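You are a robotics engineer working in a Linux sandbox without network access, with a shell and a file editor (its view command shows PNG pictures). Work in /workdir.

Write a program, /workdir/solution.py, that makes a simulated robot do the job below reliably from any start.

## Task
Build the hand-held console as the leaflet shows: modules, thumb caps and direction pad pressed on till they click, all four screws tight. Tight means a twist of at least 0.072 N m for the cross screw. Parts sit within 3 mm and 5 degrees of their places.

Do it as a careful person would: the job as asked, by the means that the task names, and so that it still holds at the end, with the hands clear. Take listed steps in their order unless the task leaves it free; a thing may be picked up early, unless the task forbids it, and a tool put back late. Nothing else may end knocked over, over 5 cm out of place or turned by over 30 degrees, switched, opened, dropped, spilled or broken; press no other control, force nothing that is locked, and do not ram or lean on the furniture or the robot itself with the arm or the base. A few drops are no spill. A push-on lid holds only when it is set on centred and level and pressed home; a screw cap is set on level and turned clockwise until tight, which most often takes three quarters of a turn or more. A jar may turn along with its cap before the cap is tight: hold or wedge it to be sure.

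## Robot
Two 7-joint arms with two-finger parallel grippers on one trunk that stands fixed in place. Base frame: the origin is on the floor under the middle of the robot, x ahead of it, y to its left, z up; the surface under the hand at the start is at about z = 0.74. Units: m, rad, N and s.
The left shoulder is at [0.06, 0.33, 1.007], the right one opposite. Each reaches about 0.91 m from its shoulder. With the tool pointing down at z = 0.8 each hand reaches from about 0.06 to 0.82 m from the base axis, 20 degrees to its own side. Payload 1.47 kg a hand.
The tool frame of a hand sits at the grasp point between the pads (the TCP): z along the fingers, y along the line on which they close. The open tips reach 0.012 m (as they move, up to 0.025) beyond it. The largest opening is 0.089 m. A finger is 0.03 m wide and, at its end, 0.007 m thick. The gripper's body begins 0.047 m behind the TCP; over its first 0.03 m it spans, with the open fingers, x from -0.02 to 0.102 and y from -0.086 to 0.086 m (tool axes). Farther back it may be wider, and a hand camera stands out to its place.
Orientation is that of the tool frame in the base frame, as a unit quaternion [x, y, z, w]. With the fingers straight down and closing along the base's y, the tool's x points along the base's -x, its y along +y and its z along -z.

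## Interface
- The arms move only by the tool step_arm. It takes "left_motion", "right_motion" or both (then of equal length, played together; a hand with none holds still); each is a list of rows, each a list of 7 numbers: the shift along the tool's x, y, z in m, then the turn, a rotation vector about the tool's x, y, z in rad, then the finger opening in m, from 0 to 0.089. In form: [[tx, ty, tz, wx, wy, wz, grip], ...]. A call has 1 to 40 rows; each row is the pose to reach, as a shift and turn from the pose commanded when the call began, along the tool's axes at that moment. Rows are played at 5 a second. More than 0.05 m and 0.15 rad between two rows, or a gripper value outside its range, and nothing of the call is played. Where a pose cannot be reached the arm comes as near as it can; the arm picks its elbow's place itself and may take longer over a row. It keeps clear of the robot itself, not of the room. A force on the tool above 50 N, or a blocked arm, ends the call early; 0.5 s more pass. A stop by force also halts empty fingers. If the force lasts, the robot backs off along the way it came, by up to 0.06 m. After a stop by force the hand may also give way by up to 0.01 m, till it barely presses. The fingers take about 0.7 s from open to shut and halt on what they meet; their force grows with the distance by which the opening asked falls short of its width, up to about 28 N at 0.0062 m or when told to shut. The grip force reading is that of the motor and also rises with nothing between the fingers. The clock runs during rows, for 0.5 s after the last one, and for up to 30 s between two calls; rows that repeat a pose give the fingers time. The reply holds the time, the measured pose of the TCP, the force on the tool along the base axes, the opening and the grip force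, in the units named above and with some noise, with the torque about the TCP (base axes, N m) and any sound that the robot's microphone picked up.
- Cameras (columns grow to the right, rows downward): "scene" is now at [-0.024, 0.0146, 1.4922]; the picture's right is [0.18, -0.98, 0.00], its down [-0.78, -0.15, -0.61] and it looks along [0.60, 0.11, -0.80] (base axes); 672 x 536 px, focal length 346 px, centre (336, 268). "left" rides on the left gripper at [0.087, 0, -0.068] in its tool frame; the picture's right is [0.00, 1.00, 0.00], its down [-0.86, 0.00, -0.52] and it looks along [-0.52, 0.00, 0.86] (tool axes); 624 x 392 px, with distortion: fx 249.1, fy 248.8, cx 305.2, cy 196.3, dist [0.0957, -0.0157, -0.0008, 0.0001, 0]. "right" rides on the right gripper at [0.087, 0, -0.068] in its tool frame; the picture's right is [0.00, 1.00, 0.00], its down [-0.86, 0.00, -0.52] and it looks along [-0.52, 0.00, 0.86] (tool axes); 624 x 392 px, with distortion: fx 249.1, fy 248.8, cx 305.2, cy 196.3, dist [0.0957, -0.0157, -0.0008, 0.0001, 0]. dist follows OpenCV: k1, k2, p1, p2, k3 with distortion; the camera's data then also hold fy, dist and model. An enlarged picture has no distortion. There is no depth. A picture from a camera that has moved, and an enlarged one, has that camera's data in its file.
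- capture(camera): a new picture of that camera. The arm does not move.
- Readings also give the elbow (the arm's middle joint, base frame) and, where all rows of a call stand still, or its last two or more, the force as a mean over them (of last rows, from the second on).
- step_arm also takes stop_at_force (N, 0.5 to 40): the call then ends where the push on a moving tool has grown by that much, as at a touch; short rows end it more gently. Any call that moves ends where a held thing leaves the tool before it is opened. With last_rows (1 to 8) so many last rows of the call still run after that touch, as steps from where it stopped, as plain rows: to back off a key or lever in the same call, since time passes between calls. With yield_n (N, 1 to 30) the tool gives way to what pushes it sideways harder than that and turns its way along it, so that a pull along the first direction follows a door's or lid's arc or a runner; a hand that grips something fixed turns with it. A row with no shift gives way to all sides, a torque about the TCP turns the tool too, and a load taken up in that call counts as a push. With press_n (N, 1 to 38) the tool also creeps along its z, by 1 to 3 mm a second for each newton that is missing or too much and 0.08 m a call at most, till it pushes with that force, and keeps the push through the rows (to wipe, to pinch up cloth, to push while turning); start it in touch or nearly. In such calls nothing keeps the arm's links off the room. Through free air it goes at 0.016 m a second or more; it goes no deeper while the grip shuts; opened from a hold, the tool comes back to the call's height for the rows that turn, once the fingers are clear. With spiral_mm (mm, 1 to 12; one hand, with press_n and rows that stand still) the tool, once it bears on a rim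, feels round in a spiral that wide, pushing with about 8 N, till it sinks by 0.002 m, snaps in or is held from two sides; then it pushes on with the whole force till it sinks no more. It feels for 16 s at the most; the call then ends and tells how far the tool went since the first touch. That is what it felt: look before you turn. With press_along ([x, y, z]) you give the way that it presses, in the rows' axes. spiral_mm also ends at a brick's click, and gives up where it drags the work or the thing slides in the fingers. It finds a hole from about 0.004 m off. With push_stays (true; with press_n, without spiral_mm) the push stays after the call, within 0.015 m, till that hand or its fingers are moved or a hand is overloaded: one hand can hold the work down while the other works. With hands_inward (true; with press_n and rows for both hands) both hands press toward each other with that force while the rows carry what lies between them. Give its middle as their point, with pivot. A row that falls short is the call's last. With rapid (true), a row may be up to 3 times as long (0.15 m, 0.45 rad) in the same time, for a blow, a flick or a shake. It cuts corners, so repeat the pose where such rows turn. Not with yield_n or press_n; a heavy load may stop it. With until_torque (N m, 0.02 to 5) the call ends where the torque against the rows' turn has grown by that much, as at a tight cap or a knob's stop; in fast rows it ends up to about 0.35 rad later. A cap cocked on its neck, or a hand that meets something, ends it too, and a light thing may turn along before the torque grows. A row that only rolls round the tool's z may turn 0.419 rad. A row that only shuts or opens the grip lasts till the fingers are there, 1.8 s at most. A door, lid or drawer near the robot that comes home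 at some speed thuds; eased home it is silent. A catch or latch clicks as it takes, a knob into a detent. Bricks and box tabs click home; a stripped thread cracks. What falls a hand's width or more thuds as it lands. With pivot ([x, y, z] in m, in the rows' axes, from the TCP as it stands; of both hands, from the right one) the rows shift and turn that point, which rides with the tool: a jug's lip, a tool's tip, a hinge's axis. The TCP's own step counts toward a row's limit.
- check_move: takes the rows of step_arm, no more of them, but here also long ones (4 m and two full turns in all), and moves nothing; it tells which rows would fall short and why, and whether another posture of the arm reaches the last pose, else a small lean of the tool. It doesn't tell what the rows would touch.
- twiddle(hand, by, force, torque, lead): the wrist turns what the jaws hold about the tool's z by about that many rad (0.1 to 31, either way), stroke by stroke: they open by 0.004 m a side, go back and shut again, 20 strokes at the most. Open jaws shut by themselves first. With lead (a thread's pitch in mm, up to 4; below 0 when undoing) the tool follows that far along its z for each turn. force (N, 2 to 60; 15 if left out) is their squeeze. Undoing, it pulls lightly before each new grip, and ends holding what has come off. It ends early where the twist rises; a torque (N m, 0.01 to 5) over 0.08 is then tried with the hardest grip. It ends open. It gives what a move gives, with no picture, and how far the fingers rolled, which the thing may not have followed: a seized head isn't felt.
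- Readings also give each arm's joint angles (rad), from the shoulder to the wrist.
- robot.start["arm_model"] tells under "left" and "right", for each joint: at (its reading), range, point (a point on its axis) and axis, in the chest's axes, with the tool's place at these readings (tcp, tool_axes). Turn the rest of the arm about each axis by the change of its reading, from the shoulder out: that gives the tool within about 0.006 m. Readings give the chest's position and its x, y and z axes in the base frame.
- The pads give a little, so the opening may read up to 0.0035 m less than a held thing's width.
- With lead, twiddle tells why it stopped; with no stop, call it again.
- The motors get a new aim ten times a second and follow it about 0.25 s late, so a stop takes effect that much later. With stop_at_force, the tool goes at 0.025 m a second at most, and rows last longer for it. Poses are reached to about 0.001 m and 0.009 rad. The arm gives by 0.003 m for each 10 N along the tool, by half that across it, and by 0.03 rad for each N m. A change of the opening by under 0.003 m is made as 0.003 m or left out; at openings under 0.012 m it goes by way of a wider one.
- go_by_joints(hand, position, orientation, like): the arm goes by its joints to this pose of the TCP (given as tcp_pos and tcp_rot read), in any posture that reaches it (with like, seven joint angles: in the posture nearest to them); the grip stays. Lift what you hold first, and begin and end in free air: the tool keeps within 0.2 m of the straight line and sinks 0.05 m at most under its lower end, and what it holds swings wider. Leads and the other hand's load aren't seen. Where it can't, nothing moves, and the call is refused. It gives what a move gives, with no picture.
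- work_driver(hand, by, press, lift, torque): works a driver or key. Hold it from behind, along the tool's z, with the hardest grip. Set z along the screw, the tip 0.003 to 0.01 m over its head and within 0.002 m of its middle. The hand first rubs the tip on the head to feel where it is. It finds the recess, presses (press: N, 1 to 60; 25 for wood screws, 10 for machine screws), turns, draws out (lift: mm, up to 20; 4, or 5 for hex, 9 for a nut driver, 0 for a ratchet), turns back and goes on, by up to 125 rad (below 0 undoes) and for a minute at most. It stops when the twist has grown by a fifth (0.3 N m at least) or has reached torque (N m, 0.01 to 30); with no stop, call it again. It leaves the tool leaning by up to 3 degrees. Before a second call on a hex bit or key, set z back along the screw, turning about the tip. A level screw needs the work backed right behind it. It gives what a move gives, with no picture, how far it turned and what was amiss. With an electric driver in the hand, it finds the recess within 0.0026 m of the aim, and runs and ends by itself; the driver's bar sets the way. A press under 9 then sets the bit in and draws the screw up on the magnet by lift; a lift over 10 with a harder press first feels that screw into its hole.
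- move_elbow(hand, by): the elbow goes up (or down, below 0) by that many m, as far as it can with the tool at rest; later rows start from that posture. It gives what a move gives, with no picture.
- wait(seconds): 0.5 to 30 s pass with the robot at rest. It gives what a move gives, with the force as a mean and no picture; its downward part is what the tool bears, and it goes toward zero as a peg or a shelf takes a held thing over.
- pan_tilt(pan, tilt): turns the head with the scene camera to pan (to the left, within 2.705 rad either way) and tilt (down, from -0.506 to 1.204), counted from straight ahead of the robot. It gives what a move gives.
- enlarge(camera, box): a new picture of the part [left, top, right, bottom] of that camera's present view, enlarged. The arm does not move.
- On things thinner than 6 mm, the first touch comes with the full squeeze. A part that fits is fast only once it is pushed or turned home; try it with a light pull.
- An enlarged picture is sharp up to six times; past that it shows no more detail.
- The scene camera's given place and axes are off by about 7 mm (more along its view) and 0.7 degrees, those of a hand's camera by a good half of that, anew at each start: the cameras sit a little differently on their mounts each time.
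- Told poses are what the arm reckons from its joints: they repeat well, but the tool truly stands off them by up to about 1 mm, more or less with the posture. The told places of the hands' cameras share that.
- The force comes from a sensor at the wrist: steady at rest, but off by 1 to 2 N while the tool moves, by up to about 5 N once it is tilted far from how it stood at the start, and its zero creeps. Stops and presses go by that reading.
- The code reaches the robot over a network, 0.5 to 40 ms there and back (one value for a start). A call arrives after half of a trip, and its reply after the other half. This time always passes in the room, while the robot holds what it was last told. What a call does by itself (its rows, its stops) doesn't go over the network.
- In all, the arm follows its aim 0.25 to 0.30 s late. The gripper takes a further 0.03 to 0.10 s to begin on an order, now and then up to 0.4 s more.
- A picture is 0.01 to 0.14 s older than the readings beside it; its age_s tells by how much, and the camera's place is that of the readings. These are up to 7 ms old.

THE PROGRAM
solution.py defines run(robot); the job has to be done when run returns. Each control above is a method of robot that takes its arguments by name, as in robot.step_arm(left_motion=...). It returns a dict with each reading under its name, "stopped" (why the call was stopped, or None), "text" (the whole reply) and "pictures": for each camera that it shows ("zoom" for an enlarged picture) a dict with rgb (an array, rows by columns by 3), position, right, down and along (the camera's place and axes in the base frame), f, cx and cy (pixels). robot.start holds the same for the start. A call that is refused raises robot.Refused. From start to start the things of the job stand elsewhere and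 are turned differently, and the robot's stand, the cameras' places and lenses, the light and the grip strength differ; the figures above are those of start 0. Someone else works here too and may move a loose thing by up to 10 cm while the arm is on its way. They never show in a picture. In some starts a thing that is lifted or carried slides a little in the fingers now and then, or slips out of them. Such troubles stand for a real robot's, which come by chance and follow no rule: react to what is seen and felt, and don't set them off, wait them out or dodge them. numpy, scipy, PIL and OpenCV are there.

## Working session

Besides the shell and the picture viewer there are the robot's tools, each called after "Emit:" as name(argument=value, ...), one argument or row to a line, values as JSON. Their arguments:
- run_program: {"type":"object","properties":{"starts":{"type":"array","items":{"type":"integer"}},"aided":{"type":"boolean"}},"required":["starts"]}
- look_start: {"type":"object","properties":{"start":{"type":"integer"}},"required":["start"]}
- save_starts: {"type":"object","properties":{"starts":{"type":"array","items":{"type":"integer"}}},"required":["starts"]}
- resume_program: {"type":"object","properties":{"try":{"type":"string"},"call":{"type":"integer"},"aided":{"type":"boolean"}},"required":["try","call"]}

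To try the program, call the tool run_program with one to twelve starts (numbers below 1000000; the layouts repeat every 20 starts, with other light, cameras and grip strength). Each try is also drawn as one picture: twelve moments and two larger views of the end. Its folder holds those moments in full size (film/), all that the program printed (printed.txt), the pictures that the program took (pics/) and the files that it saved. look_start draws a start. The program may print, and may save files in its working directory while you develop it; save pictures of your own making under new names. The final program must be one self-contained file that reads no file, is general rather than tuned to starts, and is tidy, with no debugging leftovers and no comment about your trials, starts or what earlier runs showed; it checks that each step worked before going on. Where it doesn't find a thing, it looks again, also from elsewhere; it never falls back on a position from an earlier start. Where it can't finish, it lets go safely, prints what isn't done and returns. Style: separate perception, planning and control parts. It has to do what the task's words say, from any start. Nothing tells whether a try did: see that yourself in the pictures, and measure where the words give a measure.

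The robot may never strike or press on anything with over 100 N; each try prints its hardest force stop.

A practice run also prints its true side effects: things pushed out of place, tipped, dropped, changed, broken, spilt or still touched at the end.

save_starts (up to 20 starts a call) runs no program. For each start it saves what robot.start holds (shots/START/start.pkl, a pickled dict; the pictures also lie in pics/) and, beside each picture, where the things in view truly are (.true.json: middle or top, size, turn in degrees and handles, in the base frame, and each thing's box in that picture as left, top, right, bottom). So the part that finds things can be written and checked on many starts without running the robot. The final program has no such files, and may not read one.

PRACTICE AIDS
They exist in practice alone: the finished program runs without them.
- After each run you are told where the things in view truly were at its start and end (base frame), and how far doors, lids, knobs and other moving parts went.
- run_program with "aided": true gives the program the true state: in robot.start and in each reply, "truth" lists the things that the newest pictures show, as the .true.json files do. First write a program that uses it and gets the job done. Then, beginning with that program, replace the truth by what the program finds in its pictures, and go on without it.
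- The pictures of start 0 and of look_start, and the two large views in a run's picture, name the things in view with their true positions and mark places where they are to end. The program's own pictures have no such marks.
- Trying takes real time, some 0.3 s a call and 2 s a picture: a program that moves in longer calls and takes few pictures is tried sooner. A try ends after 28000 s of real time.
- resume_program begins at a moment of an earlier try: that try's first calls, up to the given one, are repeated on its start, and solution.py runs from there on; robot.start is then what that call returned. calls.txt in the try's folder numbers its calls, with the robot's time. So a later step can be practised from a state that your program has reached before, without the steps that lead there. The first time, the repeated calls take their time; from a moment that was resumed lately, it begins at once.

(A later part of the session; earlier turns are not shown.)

```bash
cd /workdir; cat src/a_geometry.py src/b_models.py
```

```text
"""Builds the hand-held console of the leaflet with a two-armed robot.

Parts of this file: geometry, part models, perception, planning, control and the job itself.
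Lengths are in metres, except in the part models, which are written in millimetres.
"""
import itertools

import cv2
import numpy as np
from scipy.optimize import least_squares
from scipy.spatial.transform import Rotation

# ======================================================================== geometry

MM = 0.001
UP = np.array([0.0, 0.0, 1.0])


def unit(v):
    v = np.asarray(v, float)
    return v / np.maximum(np.linalg.norm(v, axis=-1, keepdims=True), 1e-12)


def wrap(angle, period=2 * np.pi):
    return (angle + period / 2) % period - period / 2


def rotation(axis, angle):
    x, y, z = axis
    k = np.array([[0, -z, y], [z, 0, -x], [-y, x, 0]])
    return np.eye(3) + np.sin(angle) * k + (1 - np.cos(angle)) * (k @ k)


def frame(rot=None, pos=(0, 0, 0)):
    t = np.eye(4)
    t[:3, :3] = np.eye(3) if rot is None else rot
    t[:3, 3] = pos
    return t


def shift(x=0.0, y=0.0, z=0.0):
    return frame(None, (x, y, z))


def turn_x(angle):
    return frame(rotation((1, 0, 0), angle))


def turn_y(angle):
    return frame(rotation((0, 1, 0), angle))


def turn_z(angle):
    return frame(rotation((0, 0, 1), angle))


def flat(x, y, z, yaw):
    return shift(x, y, z) @ turn_z(yaw)


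def twist(six):
    """The frame given by a shift and a rotation vector."""
    return frame(Rotation.from_rotvec(six[3:]).as_matrix(), six[:3])


def untwist(t):
    return np.r_[t[:3, 3], Rotation.from_matrix(t[:3, :3]).as_rotvec()]


def inverse(t):
    return frame(t[:3, :3].T, -t[:3, :3].T @ t[:3, 3])


def apply(t, points):
    return np.asarray(points, float) @ t[:3, :3].T + t[:3, 3]


def yaw_of(t):
    return float(np.arctan2(t[1, 0], t[0, 0]))


def tilt_of(t):
    return float(np.arccos(np.clip(t[2, 2], -1, 1)))


def levelled(t):
    return flat(*t[:3, 3], yaw_of(t))


def spun(pose, toward):
    """The pose turned about its own z until its x points as near as can be along the given direction."""
    x, y, _ = np.asarray(toward) @ pose[:3, :3]
    return pose @ turn_z(np.arctan2(y, x))


def apart(a, b):
    """Distance between two frames in the plane of the bench."""
    return float(np.linalg.norm(a[:2, 3] - b[:2, 3]))


# ======================================================================== part models
# A part's frame has its origin in the middle of its underside. In the finished console x points to
# the player's right and y away from the player.

ALWAYS, OUTWARD, INWARD = 0, 1, -1


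def outline_line(a, b, z, seen=ALWAYS, weight=1.0):
    """Points on a level edge from a to b, whose outside lies to the right."""
    a, b = np.array(a, float), np.array(b, float)
    length = np.linalg.norm(b - a)
    count = int(np.clip(length / 2.0, 2, 26))
    margin = min(0.25, 1.5 / length)
    along = unit(b - a)
    return [(*(a + s * (b - a)), z, along[1], -along[0], seen, weight)
            for s in np.linspace(margin, 1 - margin, count)]


def outline_polygon(corners, z, seen=ALWAYS, weight=1.0):
    return [point for a, b in zip(corners, corners[1:] + corners[:1])
            for point in outline_line(a, b, z, seen, weight)]


def outline_rect(x, y, length, width, z, seen=ALWAYS, weight=1.0):
    corners = [(x + sx * length / 2, y + sy * width / 2) for sx, sy in ((-1, -1), (1, -1), (1, 1), (-1, 1))]
    return outline_polygon(corners, z, seen, weight)


def outline_circle(x, y, diameter, z, seen=ALWAYS, weight=1.0, least=10):
    angles = np.linspace(0, 2 * np.pi, int(np.clip(diameter * 1.6, least, 40)), endpoint=False)
    return [(x + diameter / 2 * np.cos(a), y + diameter / 2 * np.sin(a), z, np.cos(a), np.sin(a), seen, weight)
            for a in angles]


def box(x, y, length, width, bottom, top):
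    return x, y, length / 2, width / 2, bottom, top, 0


def cylinder(x, y, diameter, bottom, top):
    return x, y, diameter / 2, diameter / 2, bottom, top, 1


def both_sides(make, places):
    return [item for x, y in places for side in (-1, 1) for item in make(side * x, y)]


class Shape:
    """The visible edges and the solid blocks of a part, with what helps to recognise it.

    `body` is the shape that is fitted in free space, and `own` its pose in this one's frame.
    """

    def __init__(self, name, size, edges, solids, period=2 * np.pi, tint=None, rests=(0,)):
        edges = np.array(edges, float)
        self.name = name
        self.size = np.array(size) * MM
        self.radius = float(np.hypot(*self.size[:2]) / 2)
        self.points = edges[:, :3] * MM
        self.normals = np.c_[edges[:, 3:5], np.zeros(len(edges))]
        self.tangents = np.cross(UP, self.normals)
        self.seen = edges[:, 5]
        self.weights = edges[:, 6]
        self.solids = np.array(solids, float) * ([MM] * 6 + [1])
        self.period = period
        self.tint = tint
        self.rests = np.array(rests) * MM
        self.body, self.own = self, np.eye(4)

    def edges(self, pose, eye):
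        """Edge points and their directions in the base frame, and which of them face the eye."""
        points = apply(pose, self.points)
        facing = np.sum(unit(eye - points) * (self.normals @ pose[:3, :3].T), axis=1)
        return points, self.tangents @ pose[:3, :3].T, (self.seen == ALWAYS) | (facing * self.seen > 0.2)


SCREW_HOLES = [(sx * 110.65, sy * 45.65) for sx, sy in ((-1, -1), (1, 1), (1, -1), (-1, 1))]
CORNERS = [(110.65, -45.65), (110.65, 45.65)]
STUDS = [(94, -22), (94, 30), (20, -22), (20, 33)]
BUTTONS = [(86, -8.4), (86, -23.6), (78.4, -16), (93.6, -16)]

BACK = Shape(
    "back shell", (240, 110, 39),
    outline_rect(0, 0, 240.2, 110.1, 14) + outline_rect(0, 0, 234.1, 104.1, 13.8)
    + both_sides(lambda x, y: outline_rect(x, y, 5.2, 5.2, 39.1, weight=2), CORNERS)
    + both_sides(lambda x, y: outline_circle(x, y, 6.85, 13), STUDS)
    + both_sides(lambda x, y: outline_circle(x, y, 32, 6.6, weight=0.3), [(57.5, -31)])
    + outline_rect(0, 7, 64.6, 40, 7, weight=0.3),
    [box(0, 0, 240, 110, 0, 3), box(0, -53.5, 240, 3, 0, 14), box(0, 53.5, 240, 3, 0, 14),
     box(-118.5, 0, 3, 110, 0, 14), box(118.5, 0, 3, 110, 0, 14)]
    + both_sides(lambda x, y: [box(x, y, 12, 12, 0, 39)], CORNERS)
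    + both_sides(lambda x, y: [cylinder(x, y, 7, 0, 13)], STUDS + [(64, 4)]),
    tint="pale")

BOARD = Shape(
    "main board", (204, 64, 32),
    outline_rect(0, 0, 204, 64.1, 1.5)
    + both_sides(lambda x, y: outline_circle(x, y, 4.5, 1.7, weight=2), [(64, 0)])
    + outline_rect(-23.75, 17, 37.2, 4.9, 8.6) + outline_rect(-23.75, -17, 37.2, 4.9, 8.6)
    + outline_rect(33.15, 14, 21.9, 4.9, 8.6) + outline_rect(33.15, -14, 21.9, 4.9, 8.6)
    + outline_rect(7.95, 0, 13.9, 25.8, 11.1)
    + both_sides(lambda x, y: outline_rect(x, y, 15.9, 15.7, 13.6), [(86, 19)])
    + outline_circle(-86, -16, 18.1, 10.1) + outline_circle(-86, -16, 10, 22.1)
    + outline_circle(86, -16, 28.6, 1.7, OUTWARD)
    + [point for x, y in BUTTONS for point in outline_circle(x, y, 8.5, 32.1)],
    [box(0, 0, 204, 64, 0, 1.6), box(7.95, 0, 14, 26, 1.6, 11), cylinder(86, -16, 28.6, 1.6, 28),
     cylinder(-86, -16, 18, 1.6, 10), cylinder(-86, -16, 10, 1.6, 22)]
    + [box(x, side * y, length, 4.9, 1.6, 8.6) for x, y, length in ((-23.75, 17, 37.2), (33.15, 14, 21.9))
       for side in (-1, 1)]
    + [cylinder(x, y, 8.5, 28, 32) for x, y in BUTTONS]
    + both_sides(lambda x, y: [box(x, y, 16, 16, 1.6, 13.6), cylinder(x, y, 4, 13, 31)], [(86, 19)])
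    + both_sides(lambda x, y: [box(x, y, 9, 9, 1.6, 24.5)], [(47.5, 26.5), (47.5, -26.5)]),
    tint="green", rests=(14, 0))

FRONT = Shape(
    "front shell", (240, 110, 28),
    outline_rect(0, 0, 240.2, 109.9, 28) + outline_rect(0, 4, 94.2, 54.1, 28.2)
    + both_sides(lambda x, y: outline_circle(x, y, 31, 28.2), [(86, -12)])
    + both_sides(lambda x, y: outline_circle(x, y, 21.7, 28.2), [(86, 23)])
    + both_sides(lambda x, y: outline_circle(x, y, 5.5, 28.3, weight=2), CORNERS),
    [box(0, -39, 240, 32, 0, 28), box(0, 43, 240, 24, 0, 28), box(-83.5, 0, 73, 110, 0, 28),
     box(83.5, 0, 73, 110, 0, 28)],
    tint="teal")

SCREEN = Shape(
    "screen", (100, 58, 6),
    outline_rect(0, 0, 99.2, 57.4, 6.1) + outline_rect(0, 0, 99.8, 58, 0, OUTWARD, 0.5),
    [box(0, 0, 100, 58, 0, 6)], period=np.pi, tint="dark", rests=(14, 0))

BATTERY = Shape(
    "battery", (60, 36, 9.4),
    outline_rect(0, 0, 58, 34.8, 9.4) + outline_rect(0, 0, 59.9, 36, 0, OUTWARD, 0.5)
    + outline_line((-21.6, -17), (-21.6, 17), 9.4, weight=0.5),
    [box(0, 0, 60, 36, 0, 9)], tint="yellow")

SPEAKER = Shape(
    "speaker", (28, 28, 8.6),
    outline_circle(0, 0, 27.9, 8.6) + outline_circle(0, 0, 24.8, 8.6, weight=0.5),
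    [cylinder(0, 0, 28, 0, 8.6)], period=0, tint="dark")

PROCESSOR = Shape(
    "processor module", (40, 40, 15),
    outline_rect(0, 0, 40, 40, 7.6) + outline_rect(0, -17.6, 10.1, 3.15, 7.7, weight=2)
    + [point for x in (-10, 10) for point in outline_line((x, -10), (x, 10), 14.6)],
    [box(0, 0, 40, 40, 6, 7.6), box(0, 0, 20, 20, 7.6, 14.6)], tint="blue")

AMPLIFIER = Shape(
    "amplifier module", (24, 34, 15),
    outline_rect(0, 0, 24, 34, 7.6) + outline_rect(0, -14.6, 10.1, 3.15, 7.7, weight=2)
    + both_sides(lambda x, y: outline_circle(x, y, 6.9, 14.4), [(4.4, 3)]),
    [box(0, 0, 24, 34, 6, 7.6)] + both_sides(lambda x, y: [cylinder(x, y, 6.9, 7.6, 14.4)], [(4.4, 3)]),
    tint="red")

CAP = Shape(
    "thumb cap", (19, 19, 15),
    outline_circle(0, 0, 19, 15) + outline_circle(0, 0, 14.8, 0, OUTWARD, 0.5),
    [cylinder(0, 0, 19, 12.5, 15), cylinder(0, 0, 14.8, 0, 13)], period=0, tint="dark")

PAD = Shape(
    "direction pad", (27, 27, 14),
    [point for k in range(4) for a, b, z in (((4.3, -4.3), (13.5, -4.3), 14), ((13.5, -4.3), (13.5, 4.3), 13.4),
                                            ((13.5, 4.3), (4.3, 4.3), 14))
     for point in outline_line(*apply(turn_z(k * np.pi / 2), [(*a, 0), (*b, 0)])[:, :2], z)],
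    [box(0, 0, 27, 8.6, 6, 13.6), box(0, 0, 8.6, 27, 6, 13.6), cylinder(0, 0, 16.5, 0, 6)],
    period=np.pi / 2, tint="orange")

LEAFLET_LEAN = np.radians(28)
LEAFLET = Shape(
    "leaflet", (60, 420, 260),
    [point for y in (-210, -105, 0, 105) for point in outline_line((0, y), (0, y + 105), 0)]
    + [(z * np.tan(LEAFLET_LEAN), side * 210, z, 0, side, ALWAYS, 4) for z in (6, 12, 18, 24) for side in (-1, 1)],
    [box(75, 0, 150, 430, 0, 300)])


class Turned(Shape):
    """A round thing about its own z. Its flanks, given as heights and radii, show as outlines from any side."""

    def __init__(self, name, size, rims, flanks, spacing, solids):
        super().__init__(name, size, rims, solids, period=0)
        self.flanks = np.array([(z, r0 + (z - z0) * (r1 - r0) / (z1 - z0), (r1 - r0) / (z1 - z0))
                                for flank in flanks for (z0, r0), (z1, r1) in zip(flank, flank[1:])
                                for z in np.arange(z0 + min(spacing, z1 - z0) / 2, z1, spacing)]) * [MM, MM, 1]
        self.weights = np.r_[self.weights, np.ones(2 * len(self.flanks))]

    def edges(self, pose, eye):
        points, tangents, visible = super().edges(pose, eye)
        x, y, z = apply(inverse(pose), eye)
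        heights, radii, slopes = np.tile(self.flanks, (2, 1)).T
        grazing = (radii + slopes * (z - heights)) / max(np.hypot(x, y), 1e-6)
        angles = np.arctan2(y, x) + np.repeat((-1, 1), len(self.flanks)) * np.arccos(np.clip(grazing, -1, 1))
        outward = np.c_[np.cos(angles), np.sin(angles), np.zeros(len(angles))]
        return (np.r_[points, apply(pose, outward * radii[:, None] + heights[:, None] * UP)],
                np.r_[tangents, unit(UP + slopes[:, None] * outward) @ pose[:3, :3].T],
                np.r_[visible, np.abs(grazing) < 0.95])


class Lying(Shape):
    """A round thing at rest on the bench, seen from above: a level shape whose x runs from its tip to its back."""

    def __init__(self, turned, own, size, solids, tint):
        points, tangents, visible = turned.edges(own, UP)
        visible &= ~hidden(points, UP, turned.solids, own)
        rows = [(*point / MM, *unit(np.cross(tangent, UP))[:2], ALWAYS, 1)
                for point, tangent in zip(points[visible], tangents[visible])]
        super().__init__(turned.name, size, rows, solids, tint=tint)
        self.body, self.own = turned, own


def finger_reach(width):
    """How far the finger tips stand beyond the TCP at this opening."""
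    return float(np.sqrt(0.055 ** 2 - (width / 2 - 0.009) ** 2) - 0.030)


def gripper_solids(width):
    """The fingers and their links in the tool frame."""
    half, tip = width / 2 / MM, finger_reach(width) / MM
    solids = [solid for side in (-1, 1) for solid in (
        box(0, side * (half + 3.5), 31, 8, tip - 38, tip + 0.5),
        box(0, side * (half + 10.5), 19, 8, tip - 48, tip - 8.5),
        box(0, side * (half / 2 + 28), 30, half + 50, -50, tip - 42))]
    return np.array(solids, float) * ([MM] * 6 + [1])


def hidden(points, eye, solids, pose, inset=0.4 * MM):
    """Which points lie behind one of the solids, seen from the eye."""
    local = inverse(pose)
    start = apply(local, points)[:, None]
    ray = apply(local, eye) - start
    ray = np.where(np.abs(ray) < 1e-9, 1e-9, ray)
    centre = np.c_[solids[:, :2], solids[:, 4:6].mean(axis=1)]
    half = np.c_[solids[:, 2:4], (solids[:, 5] - solids[:, 4]) / 2] - inset
    ends = np.sort([(centre - half - start) / ray, (centre + half - start) / ray], axis=0)
    enter, leave = np.maximum(ends[0].max(axis=2), 0), np.minimum(ends[1].min(axis=2), 1)
    offset, level = (start - centre)[..., :2], ray[..., :2]
    nearest = np.clip(-(offset * level).sum(axis=2) / (level ** 2).sum(axis=2), enter, leave)
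    through_round = np.linalg.norm(offset + nearest[..., None] * level, axis=2) < half[:, 0]
    return ((enter < leave) & ((solids[:, 6] == 0) | through_round)).any(axis=1)


def clearance(points, solids, pose):
    """The least distance from the points to the solids; below zero inside."""
    local = apply(inverse(pose), points)[:, None]
    side = np.abs(local[..., :2] - solids[:, :2])
    gap_box = side - solids[:, 2:4]
    gap_box = np.linalg.norm(np.maximum(gap_box, 0), axis=2) + np.minimum(gap_box.max(axis=2), 0)
    gap = np.where(solids[:, 6] > 0, np.linalg.norm(side, axis=2) - solids[:, 2], gap_box)
    rise = np.maximum(local[..., 2] - solids[:, 5], solids[:, 4] - local[..., 2])
    return float((np.hypot(np.maximum(gap, 0), np.maximum(rise, 0)) + np.minimum(np.maximum(gap, rise), 0)).min())


SCREW_TIP, SCREW_TOP = -9.5 * MM, 2.5 * MM
SCREW = Turned(
    "screw", (9, 9, 12),
    outline_circle(0, 0, 8.9, -1.5, OUTWARD, least=20) + outline_circle(0, 0, 8.9, 1.1, OUTWARD, least=20)
    + outline_circle(0, 0, 7.35, 2.5, weight=0.5, least=20) + outline_circle(0, 0, 5.7, 2.5, weight=0.5, least=20)
    + outline_circle(0, 0, 3.4, -9.5, OUTWARD, 0.7),
    [[(-8.4, 2.35), (-2.8, 2.35)], [(-1.55, 4.45), (1.2, 4.45)]], 0.75, [cylinder(0, 0, 8.6, -1.5, 2.2)])
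LYING_SCREW = Lying(SCREW, shift(z=4.74 * MM) @ turn_y(np.radians(71.3)), (20, 9, 9), [box(-3.5, 0, 13, 9, 0, 9)],
                    "metal")

DRIVER_TIP = -103.3 * MM
BLADE_RIM = outline_circle(0, 0, 6, -87.7, OUTWARD, 3, least=20)
BLADE_FLANKS = [[(-103, 1.2), (-101.5, 2.4), (-99, 2.9), (-88, 2.9)], [(-87, 3), (-6, 3)]]
HANDLE_FLANK = [(0, 10), (1.5, 11.8), (4.5, 13), (9, 13.1), (15, 12.3), (23, 12.5), (30, 13.8), (40, 15.5), (50, 16.2),
                (86, 16.5), (92, 16.2), (96, 15), (99, 12.3), (101, 8.5)]
DRIVER_SOLIDS = [cylinder(0, 0, 5.6, -98, 0), cylinder(0, 0, 23.6, 2, 36), cylinder(0, 0, 29.5, 38, 93)]
BLADE = Turned("blade", (6, 6, 103), BLADE_RIM, BLADE_FLANKS, 2.5, DRIVER_SOLIDS)
DRIVER = Turned(
    "screwdriver", (33, 33, 205),
    BLADE_RIM + outline_circle(0, 0, 24.6, 23.4, OUTWARD) + outline_circle(0, 0, 32, 85.7, OUTWARD),
    BLADE_FLANKS + [HANDLE_FLANK], 2.5, DRIVER_SOLIDS)
LYING_DRIVER = Lying(DRIVER, shift(z=11.3 * MM) @ turn_y(np.radians(86.3)), (205, 33, 32),
                     [box(-52, 0, 100, 6, 0, 14), box(50, 0, 104, 32, 0, 31)], "yellow")
```

```bash
cd /workdir; cat src/c_vision.py
```

```text
# ======================================================================== perception: pictures and edges

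def disc(diameter):
    size = max(1, int(diameter)) | 1
    return cv2.getStructuringElement(cv2.MORPH_ELLIPSE, (size, size))


class View:
    """One picture without distortion, with the place of its camera."""

    def __init__(self, picture, mount=None, covers=()):
        axes = Rotation.from_matrix(np.c_[picture["right"], picture["down"], picture["along"]]).as_matrix()
        self.told = frame(axes, picture["position"])
        self.mount = np.eye(4) if mount is None else mount
        self.focal = float(picture["f"])
        self.centre = np.array([picture["cx"], picture["cy"]]) - 0.5
        self.rgb = np.asarray(picture["rgb"])
        gain = 120.0 / np.clip(np.percentile(self.rgb, 70), 60, 200)
        self.image = cv2.GaussianBlur(np.sqrt(self.rgb.astype(np.float32) * np.float32(255 * gain)), (0, 0), 0.9)
        self.covers = list(covers)
        change = np.linalg.norm(self.image[:, 2:] - self.image[:, :-2], axis=2) / 2
        self.grain = float(np.percentile(change, 30))

    @property
    def camera(self):
        return self.told @ self.mount

    @property
    def eye(self):
        return self.camera[:3, 3]

    def project(self, points):
        local = apply(inverse(self.camera), points)
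        depth = np.maximum(local[..., 2], 1e-3)
        return local[..., :2] / depth[..., None] * self.focal + self.centre, depth

    def on_plane(self, pixels, height):
        pixels = np.asarray(pixels, float)
        rays = np.concatenate([(pixels - self.centre) / self.focal, np.ones_like(pixels[..., :1])], axis=-1)
        rays = rays @ self.camera[:3, :3].T
        return self.eye + rays * ((height - self.eye[2]) / rays[..., 2:])

    def inside(self, pixels, margin=4):
        rows, columns = self.image.shape[:2]
        return np.all((pixels >= margin) & (pixels <= [columns - 1 - margin, rows - 1 - margin]), axis=-1)

    def sample(self, pixels, image=None):
        pixels = np.asarray(pixels, np.float32)
        grid = pixels.reshape(pixels.shape[0], -1, 2)
        values = cv2.remap(self.image if image is None else image, grid, None, cv2.INTER_LINEAR,
                           borderMode=cv2.BORDER_REPLICATE)
        return values.reshape(pixels.shape[:-1] + (-1,))

    def masked(self, pixels):
        """Which pixels show the robot's own fingers."""
        if not self.covers:
            return np.zeros(pixels.shape[:-1], bool)
        mask = np.zeros(self.image.shape[:2], np.uint8)
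        signs = np.array(list(itertools.product((-1, 1), (-1, 1), (0, 1))))
        for solids, pose in self.covers:
            for x, y, hx, hy, bottom, top, _ in solids:
                corners = [x, y, bottom] + signs * [hx, hy, top - bottom]
                outline = np.clip(self.project(apply(pose, corners))[0], -2e4, 2e4).astype(np.int32)
                cv2.fillConvexPoly(mask, cv2.convexHull(outline), 255)
        return self.sample(pixels, cv2.dilate(mask, np.ones((9, 9), np.uint8)))[..., 0] > 0


class Plan:
    """The pictures redrawn from above on a level plane: rows run along y, columns along x."""

    def __init__(self, views, low, high, height, step):
        self.low, self.step, self.height, self.eye = np.array(low, float), step, height, views[0].eye
        xs, ys = (np.arange(a, b + step / 2, step) for a, b in zip(low, high))
        self.points = np.stack([*np.meshgrid(xs, ys), np.full((len(ys), len(xs)), height)], axis=-1)
        total = np.zeros(self.points.shape, np.float32)
        weight = np.zeros(self.points.shape[:2], np.float32)
        for view in views:
            pixels, depth = view.project(self.points)
            rows, columns = view.image.shape[:2]
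            inward = np.minimum(pixels, [columns - 1, rows - 1] - pixels).min(axis=-1)
            share = np.clip(inward, 0, 40).astype(np.float32)
            if not share.any():
                continue
            spread = 0.45 * step * view.focal / np.median(depth)
            image = cv2.GaussianBlur(view.image, (0, 0), spread) if spread > 0.8 else view.image
            share *= ~view.masked(pixels)
            total += view.sample(pixels, image) * share[..., None]
            weight += share
        self.valid = cv2.erode((weight > 0).astype(np.uint8), np.ones((3, 3), np.uint8)) > 0
        self.image = total / np.maximum(weight, 1e-6)[..., None]

    def cells(self, points):
        cells = np.round((np.asarray(points)[..., :2] - self.low) / self.step).astype(int)
        return np.clip(cells[..., 1], 0, self.valid.shape[0] - 1), np.clip(cells[..., 0], 0, self.valid.shape[1] - 1)

    def covered_by(self, shape, pose, margin):
        """The cells that a part hides from the camera."""
        mask = np.zeros(self.valid.shape, np.uint8)
        square = np.array(list(itertools.product((-1, 1), (-1, 1))))
        ring = np.array([(np.cos(a), np.sin(a)) for a in np.arange(16) * np.pi / 8])
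        for x, y, hx, hy, bottom, top, is_round in shape.solids:
            rim = (ring if is_round else square) * [hx, hy] + [x, y]
            corners = apply(pose, [(*point, z) for point in rim for z in (0, top)])
            corners = self.eye + (corners - self.eye) * ((self.height - self.eye[2]) / (corners[:, 2:] - self.eye[2]))
            cells = np.round((corners[:, :2] - self.low) / self.step).astype(np.int32)
            cv2.fillConvexPoly(mask, cv2.convexHull(cells), 1)
        return cv2.dilate(mask, disc(2 * margin / self.step)) > 0

    def tensor(self):
        gx, gy = (cv2.Sobel(self.image, cv2.CV_32F, *order, scale=0.125) * self.valid[..., None]
                  for order in ((1, 0), (0, 1)))
        return (gx * gx).sum(axis=2), (gy * gy).sum(axis=2), (gx * gy).sum(axis=2)

    def directions(self):
        """Edge directions as doubled angles, of length 1 at a clear edge and 0 on a plain surface."""
        xx, yy, xy = self.tensor()
        floor = max(2.5, 4 * np.sqrt(np.percentile((xx + yy)[self.valid], 30))) if self.valid.any() else 1.0
        thin = cv2.GaussianBlur(xx + yy, (0, 0), 1.0) * 0.5
        field = np.dstack([xx - yy, 2 * xy]) / (0.5 * (xx + yy) + thin + floor ** 2)[..., None]
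        return field[..., 0] + 1j * field[..., 1]


def search(shape, views, low, high, base, step, yaws, count=3):
    """The level poses between two corners at which the shape's edges agree best with the pictures."""
    top = shape.seen == ALWAYS
    levels = np.round(shape.points[:, 2] / (1.5 * step)).astype(int)
    margin = int(shape.radius / step) + 3
    low, high = np.array(low, float), np.array(high, float)
    fields = {level: Plan(views, low - margin * step, high + margin * step,
                          base + shape.points[top & (levels == level), 2].mean(), step).directions()
              for level in set(levels[top])}
    rows, columns = np.array(next(iter(fields.values())).shape) - 2 * margin
    fields = {level: np.ascontiguousarray(field.astype(np.complex64)) for level, field in fields.items()}
    weights = shape.weights[top] / shape.weights[top].sum()
    angles = np.arctan2(shape.normals[top, 1], shape.normals[top, 0])
    scores = np.empty((len(yaws), rows, columns), np.float32)
    for score, yaw in zip(scores, yaws):
        cells = np.round(apply(turn_z(yaw), shape.points[top])[:, :2] / step).astype(int) + margin
        total = np.zeros((rows, columns), np.complex64)
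        for (i, j), level, factor in zip(cells, levels[top], weights * np.exp(-2j * (angles + yaw))):
            total += np.complex64(factor) * fields[level][j:j + rows, i:i + columns]
        score[:] = total.real
    found = []
    near = max(2, int(0.25 * shape.size[:2].min() / step))
    for _ in range(count):
        k, j, i = np.unravel_index(np.argmax(scores), scores.shape)
        if scores[k, j, i] <= 0:
            break
        found.append((float(scores[k, j, i]), flat(*(low + step * np.array([i, j])), base, yaws[k])))
        alike = np.abs(wrap(np.array(yaws) - yaws[k], shape.period or 1e-6)) < 0.6
        scores[alike, max(0, j - near):j + near + 1, max(0, i - near):i + near + 1] = -1
    return found


def edge_matches(shape, pose, view, reach, blockers=()):
    """Looks across each visible edge point for the edge in the picture.

    Returns the points, the direction in which a point's shift changes its miss, the misses, the weights
    (zero where no edge shows) and the weight of all points that ought to show.
    """
    points, tangents, visible = shape.edges(pose, view.eye)
    pixels, depth = view.project(points)
    visible = visible & view.inside(pixels)
    for solids, place in [(shape.solids, pose), *view.covers, *blockers]:
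        if visible.any() and len(solids):
            visible[visible] = ~hidden(points[visible], view.eye, solids, place)
    if not visible.any():
        return np.zeros((0, 3)), np.zeros((0, 3)), np.zeros(0), np.zeros(0), 0.0
    points, pixels, depth = points[visible], pixels[visible], depth[visible]
    along = unit(view.project(points + 1e-4 * tangents[visible])[0] - pixels)
    across = np.c_[-along[:, 1], along[:, 0]]
    span = max(2, int(np.ceil(reach * view.focal / np.median(depth))))
    steps = np.arange(-span - 1, span + 2)
    grid = (pixels[:, None, None] + steps[:, None, None] * across[:, None, None]
            + np.array([-2.0, 0.0, 2.0])[:, None] * along[:, None, None])
    strip = view.sample(grid)
    profile = strip.mean(axis=2)
    lengthwise = np.linalg.norm(strip[:, 2:-2, 2] - strip[:, 2:-2, 0], axis=2) / 4
    change = np.linalg.norm(profile[:, 2:] - profile[:, :-2], axis=2) / 2
    before, peak, after = change[:, :-2], change[:, 1:-1], change[:, 2:]
    floor = max(1.2, 1.8 * view.grain)
    crest = (peak >= before) & (peak >= after) & (lengthwise < 0.45 * peak)
    merit = np.sqrt(peak) * np.exp(-0.8 * (steps[2:-2] / span) ** 2) * crest
    best = np.arange(len(points)), np.argmax(merit, axis=1)
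    bend = np.minimum(before[best] - 2 * peak[best] + after[best], -1e-6)
    offset = steps[2:-2][best[1]] + np.clip(0.5 * (before[best] - after[best]) / bend, -0.5, 0.5)
    clear = (merit[best] > 0) * np.clip(peak[best] / floor - 1, 0, 1)
    slope = np.c_[across, -np.sum(across * (pixels - view.centre), axis=1) / view.focal]
    weights = shape.weights[visible]
    return points, slope @ view.camera[:3, :3].T, offset * depth / view.focal, weights * clear, float(weights.sum())


class Fit:
    """A fitted pose, the share and the amount of the expected edges that agree with it, and its covariance."""

    def __init__(self, pose, quality, support, covariance):
        self.pose, self.quality, self.support, self.covariance = pose, quality, support, covariance


def fit(shape, pose, views, spread, reaches, blockers=()):
    """Moves the shape onto its edges. `spread` is the doubt about the pose, along and about its own axes."""
    start, stiffness = pose, 1 / np.array(spread, float) ** 2
    pixel = min(np.linalg.norm(view.eye - pose[:3, 3]) / view.focal for view in views)
    for reach in reaches:
        found = [edge_matches(shape, pose, view, reach, blockers) for view in views]
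        points, slopes, misses, weights = (np.concatenate([f[k] for f in found]) for k in range(4))
        slopes, arms = slopes @ pose[:3, :3], apply(inverse(pose), points)
        jacobian = np.c_[slopes, np.cross(arms, slopes)]
        scale = max(reach / 3, 0.6 * pixel)
        gone, change = untwist(inverse(start) @ pose), np.zeros(6)
        for _ in range(6):
            robust = weights / (1 + ((misses - jacobian @ change) / scale) ** 2) / (2 * scale) ** 2
            normal = (jacobian.T * robust) @ jacobian + np.diag(stiffness)
            change = np.linalg.solve(normal, (jacobian.T * robust) @ misses - stiffness * gone)
        pose = pose @ twist(change)
    tolerance = max(0.3 * MM, 1.0 * pixel)
    found = [edge_matches(shape, pose, view, 1.5 * tolerance, blockers) for view in views]
    agree = sum(float(np.sum(f[3] * (np.abs(f[2]) < tolerance))) for f in found)
    return Fit(pose, agree / max(sum(f[4] for f in found), 1e-6), agree, np.linalg.inv(normal))


def camera_mount(sightings):
    """How a hand's camera truly sits against its told place, from fits of one still part seen from many sides.

    A sighting is the told camera frame, the mount assumed so far and the fit. Returns the mount, the part's
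    pose and how far each sighting is left from it.
    """
    told = [sighting[0] for sighting in sightings]
    seen = [inverse(camera @ mount) @ result.pose for camera, mount, result in sightings]
    posture = np.diag([0.3 * MM] * 3 + [0.0015] * 3) ** 2
    weights = [np.linalg.cholesky(np.linalg.inv(result.covariance + posture)).T for _, _, result in sightings]
    start = sightings[0][2].pose

    def gaps(unknown):
        part = start @ twist(unknown[6:])
        return [untwist(inverse(camera @ twist(unknown[:6]) @ local) @ part) for camera, local in zip(told, seen)]

    def misses(unknown):
        scaled = [weight @ gap for weight, gap in zip(weights, gaps(unknown))]
        return np.concatenate([*scaled, unknown[:6] / ([0.005] * 3 + [0.008] * 3)])

    unknown = least_squares(misses, np.zeros(12), x_scale=0.001, loss="soft_l1").x
    return twist(unknown[:6]), start @ twist(unknown[6:]), [np.linalg.norm(gap[:3]) for gap in gaps(unknown)]


def head_mount(landmarks):
    """How the head camera truly sits. A landmark is its told frame, a point in its own axes and that point's true place."""
    def misses(unknown):
        gaps = [np.cross(unit(seen), apply(inverse(told @ twist(unknown)), place)) / 0.002 for told, seen, place in landmarks]
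        return np.concatenate([*(gap / (1 + gap @ gap / 4) ** 0.25 for gap in gaps), unknown / ([0.007] * 3 + [0.01] * 3)])
    return twist(least_squares(misses, np.zeros(6), x_scale=0.001).x)
```

```bash
cd /workdir; cat src/d_survey.py
```

```text
# ======================================================================== perception: finding things

BENCH_LOW, BENCH_HIGH = (0.18, -0.56), (0.98, 0.74)
STEEL_CLARITY = 0.7
BANDS = {BATTERY: -26 * MM, LYING_DRIVER: 12 * MM}


def tinted(colours, tint):
    """Which colours, given as shares of the bench's colour, go with a part's tint."""
    red, green, blue = np.moveaxis(colours, -1, 0)
    brightest, dimmest = colours.max(axis=-1), colours.min(axis=-1)
    grey = brightest < 1.22 * dimmest
    return {
        "pale": grey & (blue < 0.985 * green) & (green > 0.8),
        "green": (green > 1.18 * red) & (green > 1.08 * blue),
        "teal": (green > 1.18 * red) & (blue > 1.18 * red) & (green > 0.9 * blue),
        "blue": (blue > 1.2 * red) & (blue > 1.12 * green),
        "red": (red > 1.3 * green) & (green < 1.16 * blue),
        "orange": (red > 1.2 * green) & (green > 1.08 * blue),
        "yellow": (red > 1.25 * blue) & (green > 1.2 * blue) & (red < 1.25 * green),
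        "dark": (brightest < 1.3 * dimmest) & (green < 0.86),
        "metal": grey,
    }[tint]


def tint_share(shape, pose, views, bench_colours):
    """The share of the part's top, or of its coloured band, that shows the colour expected of it."""
    steps = np.linspace(-0.42, 0.42, 9)
    spots = np.array([(x, y, 0) for x in steps for y in steps]) * shape.size
    if shape in BANDS:
        spots[:, 0] = BANDS[shape] + 0.005 * spots[:, 0] / shape.size[0]
    x, y, hx, hy, _, top, is_round = shape.solids.T
    away = np.abs(spots[:, None, :2] - np.c_[x, y])
    over = np.where(is_round > 0, np.linalg.norm(away, axis=2) < 0.9 * hx, (away < np.c_[hx, hy]).all(axis=2))
    spots[:, 2] = (over * top).max(axis=1)
    shares = []
    for view, bench in zip(views, bench_colours):
        pixels = view.project(apply(pose, spots[over.any(axis=1)]))[0]
        pixels = pixels[view.inside(pixels) & ~view.masked(pixels)]
        if len(pixels):
            shares.append(tinted(view.sample(pixels[:, None])[:, 0] / bench, shape.tint))
    return float(np.concatenate(shares).mean()) if shares else 0.0


def bench_colour(view):
    """The commonest colour among the plain, nearly grey parts of a picture."""
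    pixels = view.image[::6, ::6].reshape(-1, 3)
    grey = pixels[(pixels.max(axis=1) < 1.25 * pixels.min(axis=1)) & (pixels[:, 1] > 0.75 * np.median(pixels[:, 1]))]
    return np.median(grey if len(grey) else pixels, axis=0)


def rate(shape, result, views):
    """How much a fit looks like the part, from 0 to 1."""
    colour = tint_share(shape, result.pose, views, [bench_colour(view) for view in views])
    return result.quality * float(np.clip(0.3 + colour / 0.5, 0, 1))


def yaws_for(shape, step):
    if shape.period == 0:
        return np.zeros(1)
    return np.linspace(0, shape.period, int(np.ceil(shape.period * shape.radius / (1.5 * step))), endpoint=False)


def recognise(shape, views, low, high, bases, step, blockers=(), count=3):
    """Fits of the part with its middle between two corners, each with its rating, the best first."""
    if shape is LYING_SCREW:
        return recognise_screw(views, low, high, bases, blockers)
    rated = []
    leaning = 0.25 if shape is BOARD else 0.01
    for base in bases:
        for _, pose in search(shape, views, low, high, base, step, yaws_for(shape, step), count):
            starts = [pose]
            if shape is BOARD:
                starts += [pose @ shift(z=-0.004) @ turn_x(side * 0.28) for side in (-1, 1)]
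            for start in starts:
                result = settle_fit(shape, start, views, 2 * step, leaning, blockers)
                rated.append((rate(shape, result, views), result))
    return sorted(rated, key=lambda entry: -entry[0])


def spots(plan, allowed, count):
    """Places of a screw's size that are full of detail and plain all round, each with a mark, the best first."""
    detail = np.linalg.norm(plan.image - cv2.GaussianBlur(plan.image, (0, 0), 0.5 * MM / plan.step + 1.1), axis=2)
    busy = np.clip((detail - 3 * np.median(detail[plan.valid])) / 6, 0, 1)
    inner, smooth = (cv2.GaussianBlur(busy, (0, 0), spread * MM / plan.step) for spread in (2.5, 1.5))
    radius = 10 * MM / plan.step + 1.7
    ring = [np.roll(smooth, np.round(radius * np.array([np.sin(a), np.cos(a)])).astype(int), (0, 1))
            for a in np.arange(20) * np.pi / 10]
    in_sight = cv2.distanceTransform(np.pad(plan.valid, 1).astype(np.uint8), cv2.DIST_L2, 3)[1:-1, 1:-1] > radius + 1
    mark = (inner - 0.6 * np.sort(ring, axis=0)[-2] - np.mean(ring, axis=0)) * allowed * in_sight
    peaks = (mark == cv2.dilate(mark, np.ones((int(0.012 / plan.step),) * 2, np.uint8))) & (mark > 0.1)
    return [(float(mark[peaks][k]), plan.points[peaks][k]) for k in np.argsort(-mark[peaks])[:count]]


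def recognise_screw(views, low, high, bases, blockers):
    """As `recognise`. Steel has the bench's colour, so a screw is first picked out as a small busy spot."""
    plan = Plan(views, low - 0.014, high + 0.014, np.mean(bases) + 4 * MM, 0.3 * MM)
    rated = []
    for mark, point in spots(plan, True, 2) if plan.valid.any() else []:
        starts = [pose for base in bases for _, pose in search(
            LYING_SCREW, views, point[:2] - 4.5 * MM, point[:2] + 4.5 * MM, base, 0.2 * MM, np.arange(48) * np.pi / 24, 4)]
        fits = [settle_fit(LYING_SCREW, start, views, 0.5 * MM, blockers=blockers) for start in starts]
        rated += [(rate(LYING_SCREW, result, views) * min(1.0, mark / 0.35) ** 2, result) for result in fits]
    return sorted(rated, key=lambda entry: -entry[0])


def settle_fit(shape, pose, views, doubt, leaning=0.01, blockers=(), rise=None):
    """Fits a part that lies about `doubt` from the given pose."""
    rise = rise or (0.006 if leaning > 0.05 else 0.0012)
    swing = 1e-4 if shape.period == 0 else 2 * doubt / shape.radius
    spread = [2 * doubt, 2 * doubt, rise, leaning, leaning, swing]
    pixel = min(np.linalg.norm(view.eye - pose[:3, 3]) / view.focal for view in views)
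    last = max(0.4 * MM, 1.5 * pixel)
    reaches = np.geomspace(max(doubt, last) * (2 if leaning > 0.05 else 1), last, 6 if leaning > 0.05 else 4)
    if not isinstance(shape, Lying):
        return fit(shape, pose, views, spread, reaches, blockers)
    spread = [rise, 2 * doubt, 2 * doubt, min(swing, 0.2), 0.01, 1e-4]
    result = fit(shape.body, pose @ shape.own, views, spread, reaches, blockers)
    middle, axis = result.pose[:3, 3], result.pose[:3, 2]
    result.pose = flat(middle[0], middle[1], middle[2] - shape.own[2, 3], np.arctan2(axis[1], axis[0]))
    result.quality /= STEEL_CLARITY if shape is LYING_SCREW else 1
    return result


def track(shape, pose, views, doubt, blockers=(), rises=(0.0,)):
    """Fits a level part whose place is known to within `doubt` and whose turn is about known."""
    step = max(0.4 * MM, doubt / 12)
    swing = 0 if shape.period == 0 else min(0.3, doubt / shape.radius)
    yaws = yaw_of(pose) + np.linspace(-swing, swing, 2 * int(swing * shape.radius / (2 * step)) + 1)
    found = [entry for rise in rises
             for entry in search(shape, views, pose[:2, 3] - doubt, pose[:2, 3] + doubt, pose[2, 3] + rise, step, yaws, 2)]
    starts = [pose] + [start for _, start in sorted(found, key=lambda entry: -entry[0])[:3]]
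    fits = [settle_fit(shape, start, views, 2 * step, blockers=blockers) for start in starts]
    return max(fits, key=lambda result: result.quality)


def best_turn(shape, pose, views, doubt, leaning, blockers=()):
    """The best fit among the turns at which the part looks nearly the same, with its rating."""
    count = 1 if shape.period < 6 else 4 if shape is PROCESSOR else 2
    fits = [settle_fit(shape, pose @ turn_z(2 * np.pi * k / count), views, doubt, leaning, blockers)
            for k in range(count)]
    return max(((rate(shape, result, views), result) for result in fits), key=lambda entry: entry[0])


def held_fit(shape, hold, tool, views):
    """Fits a part that is held about as `hold` says; it may have slid or swung between the pads."""
    shape, own = shape.body, shape.own
    swing = 1e-4 if shape.period == 0 else 0.05
    pads = shift(z=0.02)
    nudges = [shift(x * MM, y * MM) for x, y in ((0, 0), (1.2, 0), (-1.2, 0), (0, 0.8), (0, -0.8))]
    slides = [shift(x * MM, 0, z * MM) @ pads @ turn_y(pitch) @ inverse(pads)
              for x in (0, 3, -3, 6, -6) for z in (0, 3) for pitch in (0, 0.1, -0.1)]
    best = None
    for moves, depth, lean in ((nudges, 0.4 * MM, 0.03), (slides, 1.5 * MM, 0.06)):
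        result = max((fit(shape, tool @ move @ hold @ own, views, [0.002, 0.002, depth, lean, lean, swing],
                          np.array([2.5, 1.5, 0.8, 0.5, 0.3]) * MM) for move in moves), key=lambda r: r.quality)
        best = result if best is None or result.quality > best.quality + 0.08 else best
        if best.quality > 0.72:
            break
    best.pose = best.pose @ inverse(own)
    return best


def seated_fit(shape, seat, views, blockers):
    """Fits a part that ought to be in its seat; a screw may stand a little askew there."""
    leaning, swing = 0.08 if shape is SCREW else 0.02, 1e-4 if shape.period == 0 else 0.05
    return max((fit(shape, seat @ shift(x * MM, y * MM, z * MM), views, [0.003, 0.003, 0.001, leaning, leaning, swing],
                    np.array([2, 1.2, 0.7, 0.4]) * MM, blockers)
                for x, y, z in ((0, 0, 0), (0, 0, 1.5), (1.5, 0, 0), (-1.5, 0, 0), (0, 1.5, 0), (0, -1.5, 0))),
               key=lambda result: result.quality)


def tip_contrast(pose, views):
    """How much darker the screwdriver's black tip looks than the steel behind it, from -1 to 1."""
    contrasts = []
    for view in views:
        facing = spun(pose, view.eye - pose[:3, 3])
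        pixels = view.project(apply(facing, np.array([[(2.8 * np.cos(a), 2.8 * np.sin(a), z) for a in (-0.7, 0, 0.7)]
                                                      for z in (-93, -90.5, -85, -81)]) * MM))[0]
        if view.inside(pixels).all():
            black, steel = view.sample(pixels).max(axis=2).reshape(2, -1).mean(axis=1)
            contrasts.append((steel - black) / (steel + black))
    return float(np.mean(contrasts)) if contrasts else 0.0


def blade_fit(pose, views, doubt, swinging):
    """Fits the screwdriver by its blade, seen from behind. It is either shifted, or swung about its handle."""
    pivot = shift(z=0.07)
    spread = [doubt, doubt, 0.3 * MM] + [doubt / 0.17 if swinging else 0.002] * 2 + [1e-4]
    starts = [pose @ (pivot @ turn_y(-x / 0.17) @ turn_x(y / 0.17) @ inverse(pivot) if swinging else shift(x, y))
              for x in np.arange(-doubt, doubt + 1e-6, 1.5 * MM) for y in (0, -2.5 * MM, 2.5 * MM)]
    fits = [fit(BLADE, start, views, spread, np.array([1.5, 1, 0.6, 0.4]) * MM) for start in starts]
    return max(fits, key=lambda result: result.quality + 2 * tip_contrast(result.pose, views))


def bounds(shape, pose, margin):
    """The corners of a box round the part."""
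    signs = np.array(list(itertools.product((-0.5, 0.5), (-0.5, 0.5), (0, 1))))
    return apply(pose, signs * (shape.size + [2 * margin, 2 * margin, 0]))


def square_round(pose, reach):
    return pose[:3, 3] + reach * np.array([(1, 1, 0), (1, -1, 0), (-1, 1, 0), (-1, -1, 0)])


class Clutter:
    """What lies round a part, from close pictures: sharp edges and colours that are not its own."""

    def __init__(self, views, shape, pose, height):
        reach = shape.radius + 0.03
        self.plan = plan = Plan(views, pose[:2, 3] - reach, pose[:2, 3] + reach, height + 0.004, 0.5 * MM)
        detail = np.linalg.norm(plan.image - cv2.GaussianBlur(plan.image, (0, 0), 1.5), axis=2)
        colours = plan.image / np.median([bench_colour(view) for view in views], axis=0)
        seen = cv2.erode(plan.valid.astype(np.uint8), disc(9)) > 0
        busy = (detail > max(5.0, 4.5 * np.median(detail[seen]))) | (colours.max(axis=2) > 1.3 * colours.min(axis=2))
        busy &= seen & ~plan.covered_by(shape, pose, 2.5 * MM)
        self.busy = cv2.morphologyEx(busy.astype(np.uint8), cv2.MORPH_CLOSE, disc(9))

    def share(self, points):
        return float(self.busy[self.plan.cells(points)].mean())


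class Found:
    """A loose part where it was seen, with what lies round it."""

    def __init__(self, shape, pose, clutter=None):
        self.shape, self.pose, self.clutter = shape, pose, clutter


class Survey:
    """The bench from above: where it is bare, where the leaflet stands and where parts may lie."""

    def __init__(self, views, height, low=BENCH_LOW, high=BENCH_HIGH, step=1.2 * MM):
        self.views, self.height = views, height
        self.plan = plan = Plan(views, low, high, height + 0.004, step)
        xx, yy, _ = plan.tensor()
        edge = np.sqrt(xx + yy)
        colours = plan.image / np.median([bench_colour(view) for view in views], axis=0)
        odd = (colours.max(axis=2) > 1.2 * colours.min(axis=2)) | (colours[..., 1] < 0.66)
        busy = (edge > max(3.2, 5 * np.median(edge[plan.valid]))) | odd | ~plan.valid
        busy = cv2.morphologyEx(busy.astype(np.uint8), cv2.MORPH_CLOSE, disc(0.009 / step))
        _, labels, stats, _ = cv2.connectedComponentsWithStats(1 - busy, connectivity=4)
        self.bare = labels == 1 + np.argmax(stats[1:, cv2.CC_STAT_AREA]) if len(stats) > 1 else labels < 0
        self.colours = colours

    def leaflet(self):
        found = search(LEAFLET, self.views, (0.68, -0.25), (0.96, 0.4), self.height, 2 * MM,
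                       np.radians(np.arange(-4, 4.1, 0.5)), 1)
        return found[0][1] if found and found[0][0] > 0.25 else None

    def front_edge(self):
        middle = np.abs(self.plan.points[:, 0, 1]) < 0.2
        return float(self.plan.points[0, np.argmax(self.bare[middle].mean(axis=0) > 0.5), 0])

    def covered_by(self, shape, pose, margin):
        return self.plan.covered_by(shape, pose, margin)

    def apartness(self, shape, pose):
        """The share of bare bench in a band round the part."""
        band = self.covered_by(shape, pose, 11 * MM) & ~self.covered_by(shape, pose, 6 * MM)
        return float(self.bare[band].mean()) if band.any() else 0.0

    def room(self, without=(), with_parts=(), margin=6 * MM):
        """For each cell the distance to the nearest thing, leaving some parts out and adding others."""
        bare = self.bare.copy()
        for shape, pose in without:
            bare |= self.covered_by(shape, pose, margin)
        for shape, pose in with_parts:
            bare &= ~self.covered_by(shape, pose, 0)
        return cv2.distanceTransform(bare.astype(np.uint8), cv2.DIST_L2, 5) * self.plan.step

    def windows(self, shape, allowed):
        """Boxes in which the part's middle may lie."""
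        step = self.plan.step
        narrow = shape.size[:2].min()
        filled = cv2.erode((~self.bare & self.plan.valid).astype(np.uint8), disc(0.55 * narrow / step)) > 0
        tint = (tinted(self.colours, shape.tint) & ~self.bare).astype(np.float32)
        around = int(2 * shape.radius * (1 if shape in BANDS else 0.5) / step) | 1
        share = cv2.blur(tint, (around, around))
        likely = filled & allowed & (share > (0.02 if shape in BANDS else 0.12))
        if shape is LYING_DRIVER:
            likely = allowed & (cv2.morphologyEx(tint, cv2.MORPH_OPEN, disc(0.013 / step)) > 0)
        _, _, stats, _ = cv2.connectedComponentsWithStats(likely.astype(np.uint8))
        boxes = [(self.plan.low + step * (s[:2] - 5), self.plan.low + step * (s[:2] + s[2:4] + 5)) for s in stats[1:]]
        return [b for b in boxes if np.prod(b[1] - b[0]) < max(0.012, 12 * shape.size[0] * shape.size[1])]

    def specks(self, allowed):
        """Small grey spots full of edges, as a screw is, the likeliest first."""
        step = self.plan.step
        coloured = (self.colours.max(axis=2) > 1.25 * self.colours.min(axis=2)) & self.plan.valid
        dark = cv2.blur(self.colours[..., 1], (7, 7)) < 0.74
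        grey = cv2.dilate((coloured | dark).astype(np.uint8), disc(0.009 / step)) == 0
        return [(mark, flat(*point[:2], self.height, 0)) for mark, point in spots(self.plan, allowed & grey, 8)]

    def candidates(self, shape, allowed):
        """Poses at which the part seems to lie, each with its rating, the best first."""
        if shape is LYING_SCREW:
            return self.specks(allowed)
        step = float(np.clip(shape.radius / 45, 0.8 * MM, 2.5 * MM))
        rated = []
        for low, high in self.windows(shape, allowed):
            views = [view for view in self.views if view.inside(view.project(
                np.array([(x, y, self.height) for x in np.linspace(low[0], high[0], 3) + [-shape.radius, 0, shape.radius]
                          for y in np.linspace(low[1], high[1], 3) + [-shape.radius, 0, shape.radius]]))[0]).any()]
            if views:
                rated += recognise(shape, views, low, high, self.height + shape.rests, step)
        kept = []
        for rating, result in sorted(rated, key=lambda entry: -entry[0]):
            if rating > 0.25 and all(apart(result.pose, pose) > 0.4 * shape.size[:2].min() for _, pose in kept):
                kept.append((rating * min(1.0, 0.55 + 0.6 * self.apartness(shape, result.pose)), result.pose))
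        return sorted(kept, key=lambda entry: -entry[0])
```

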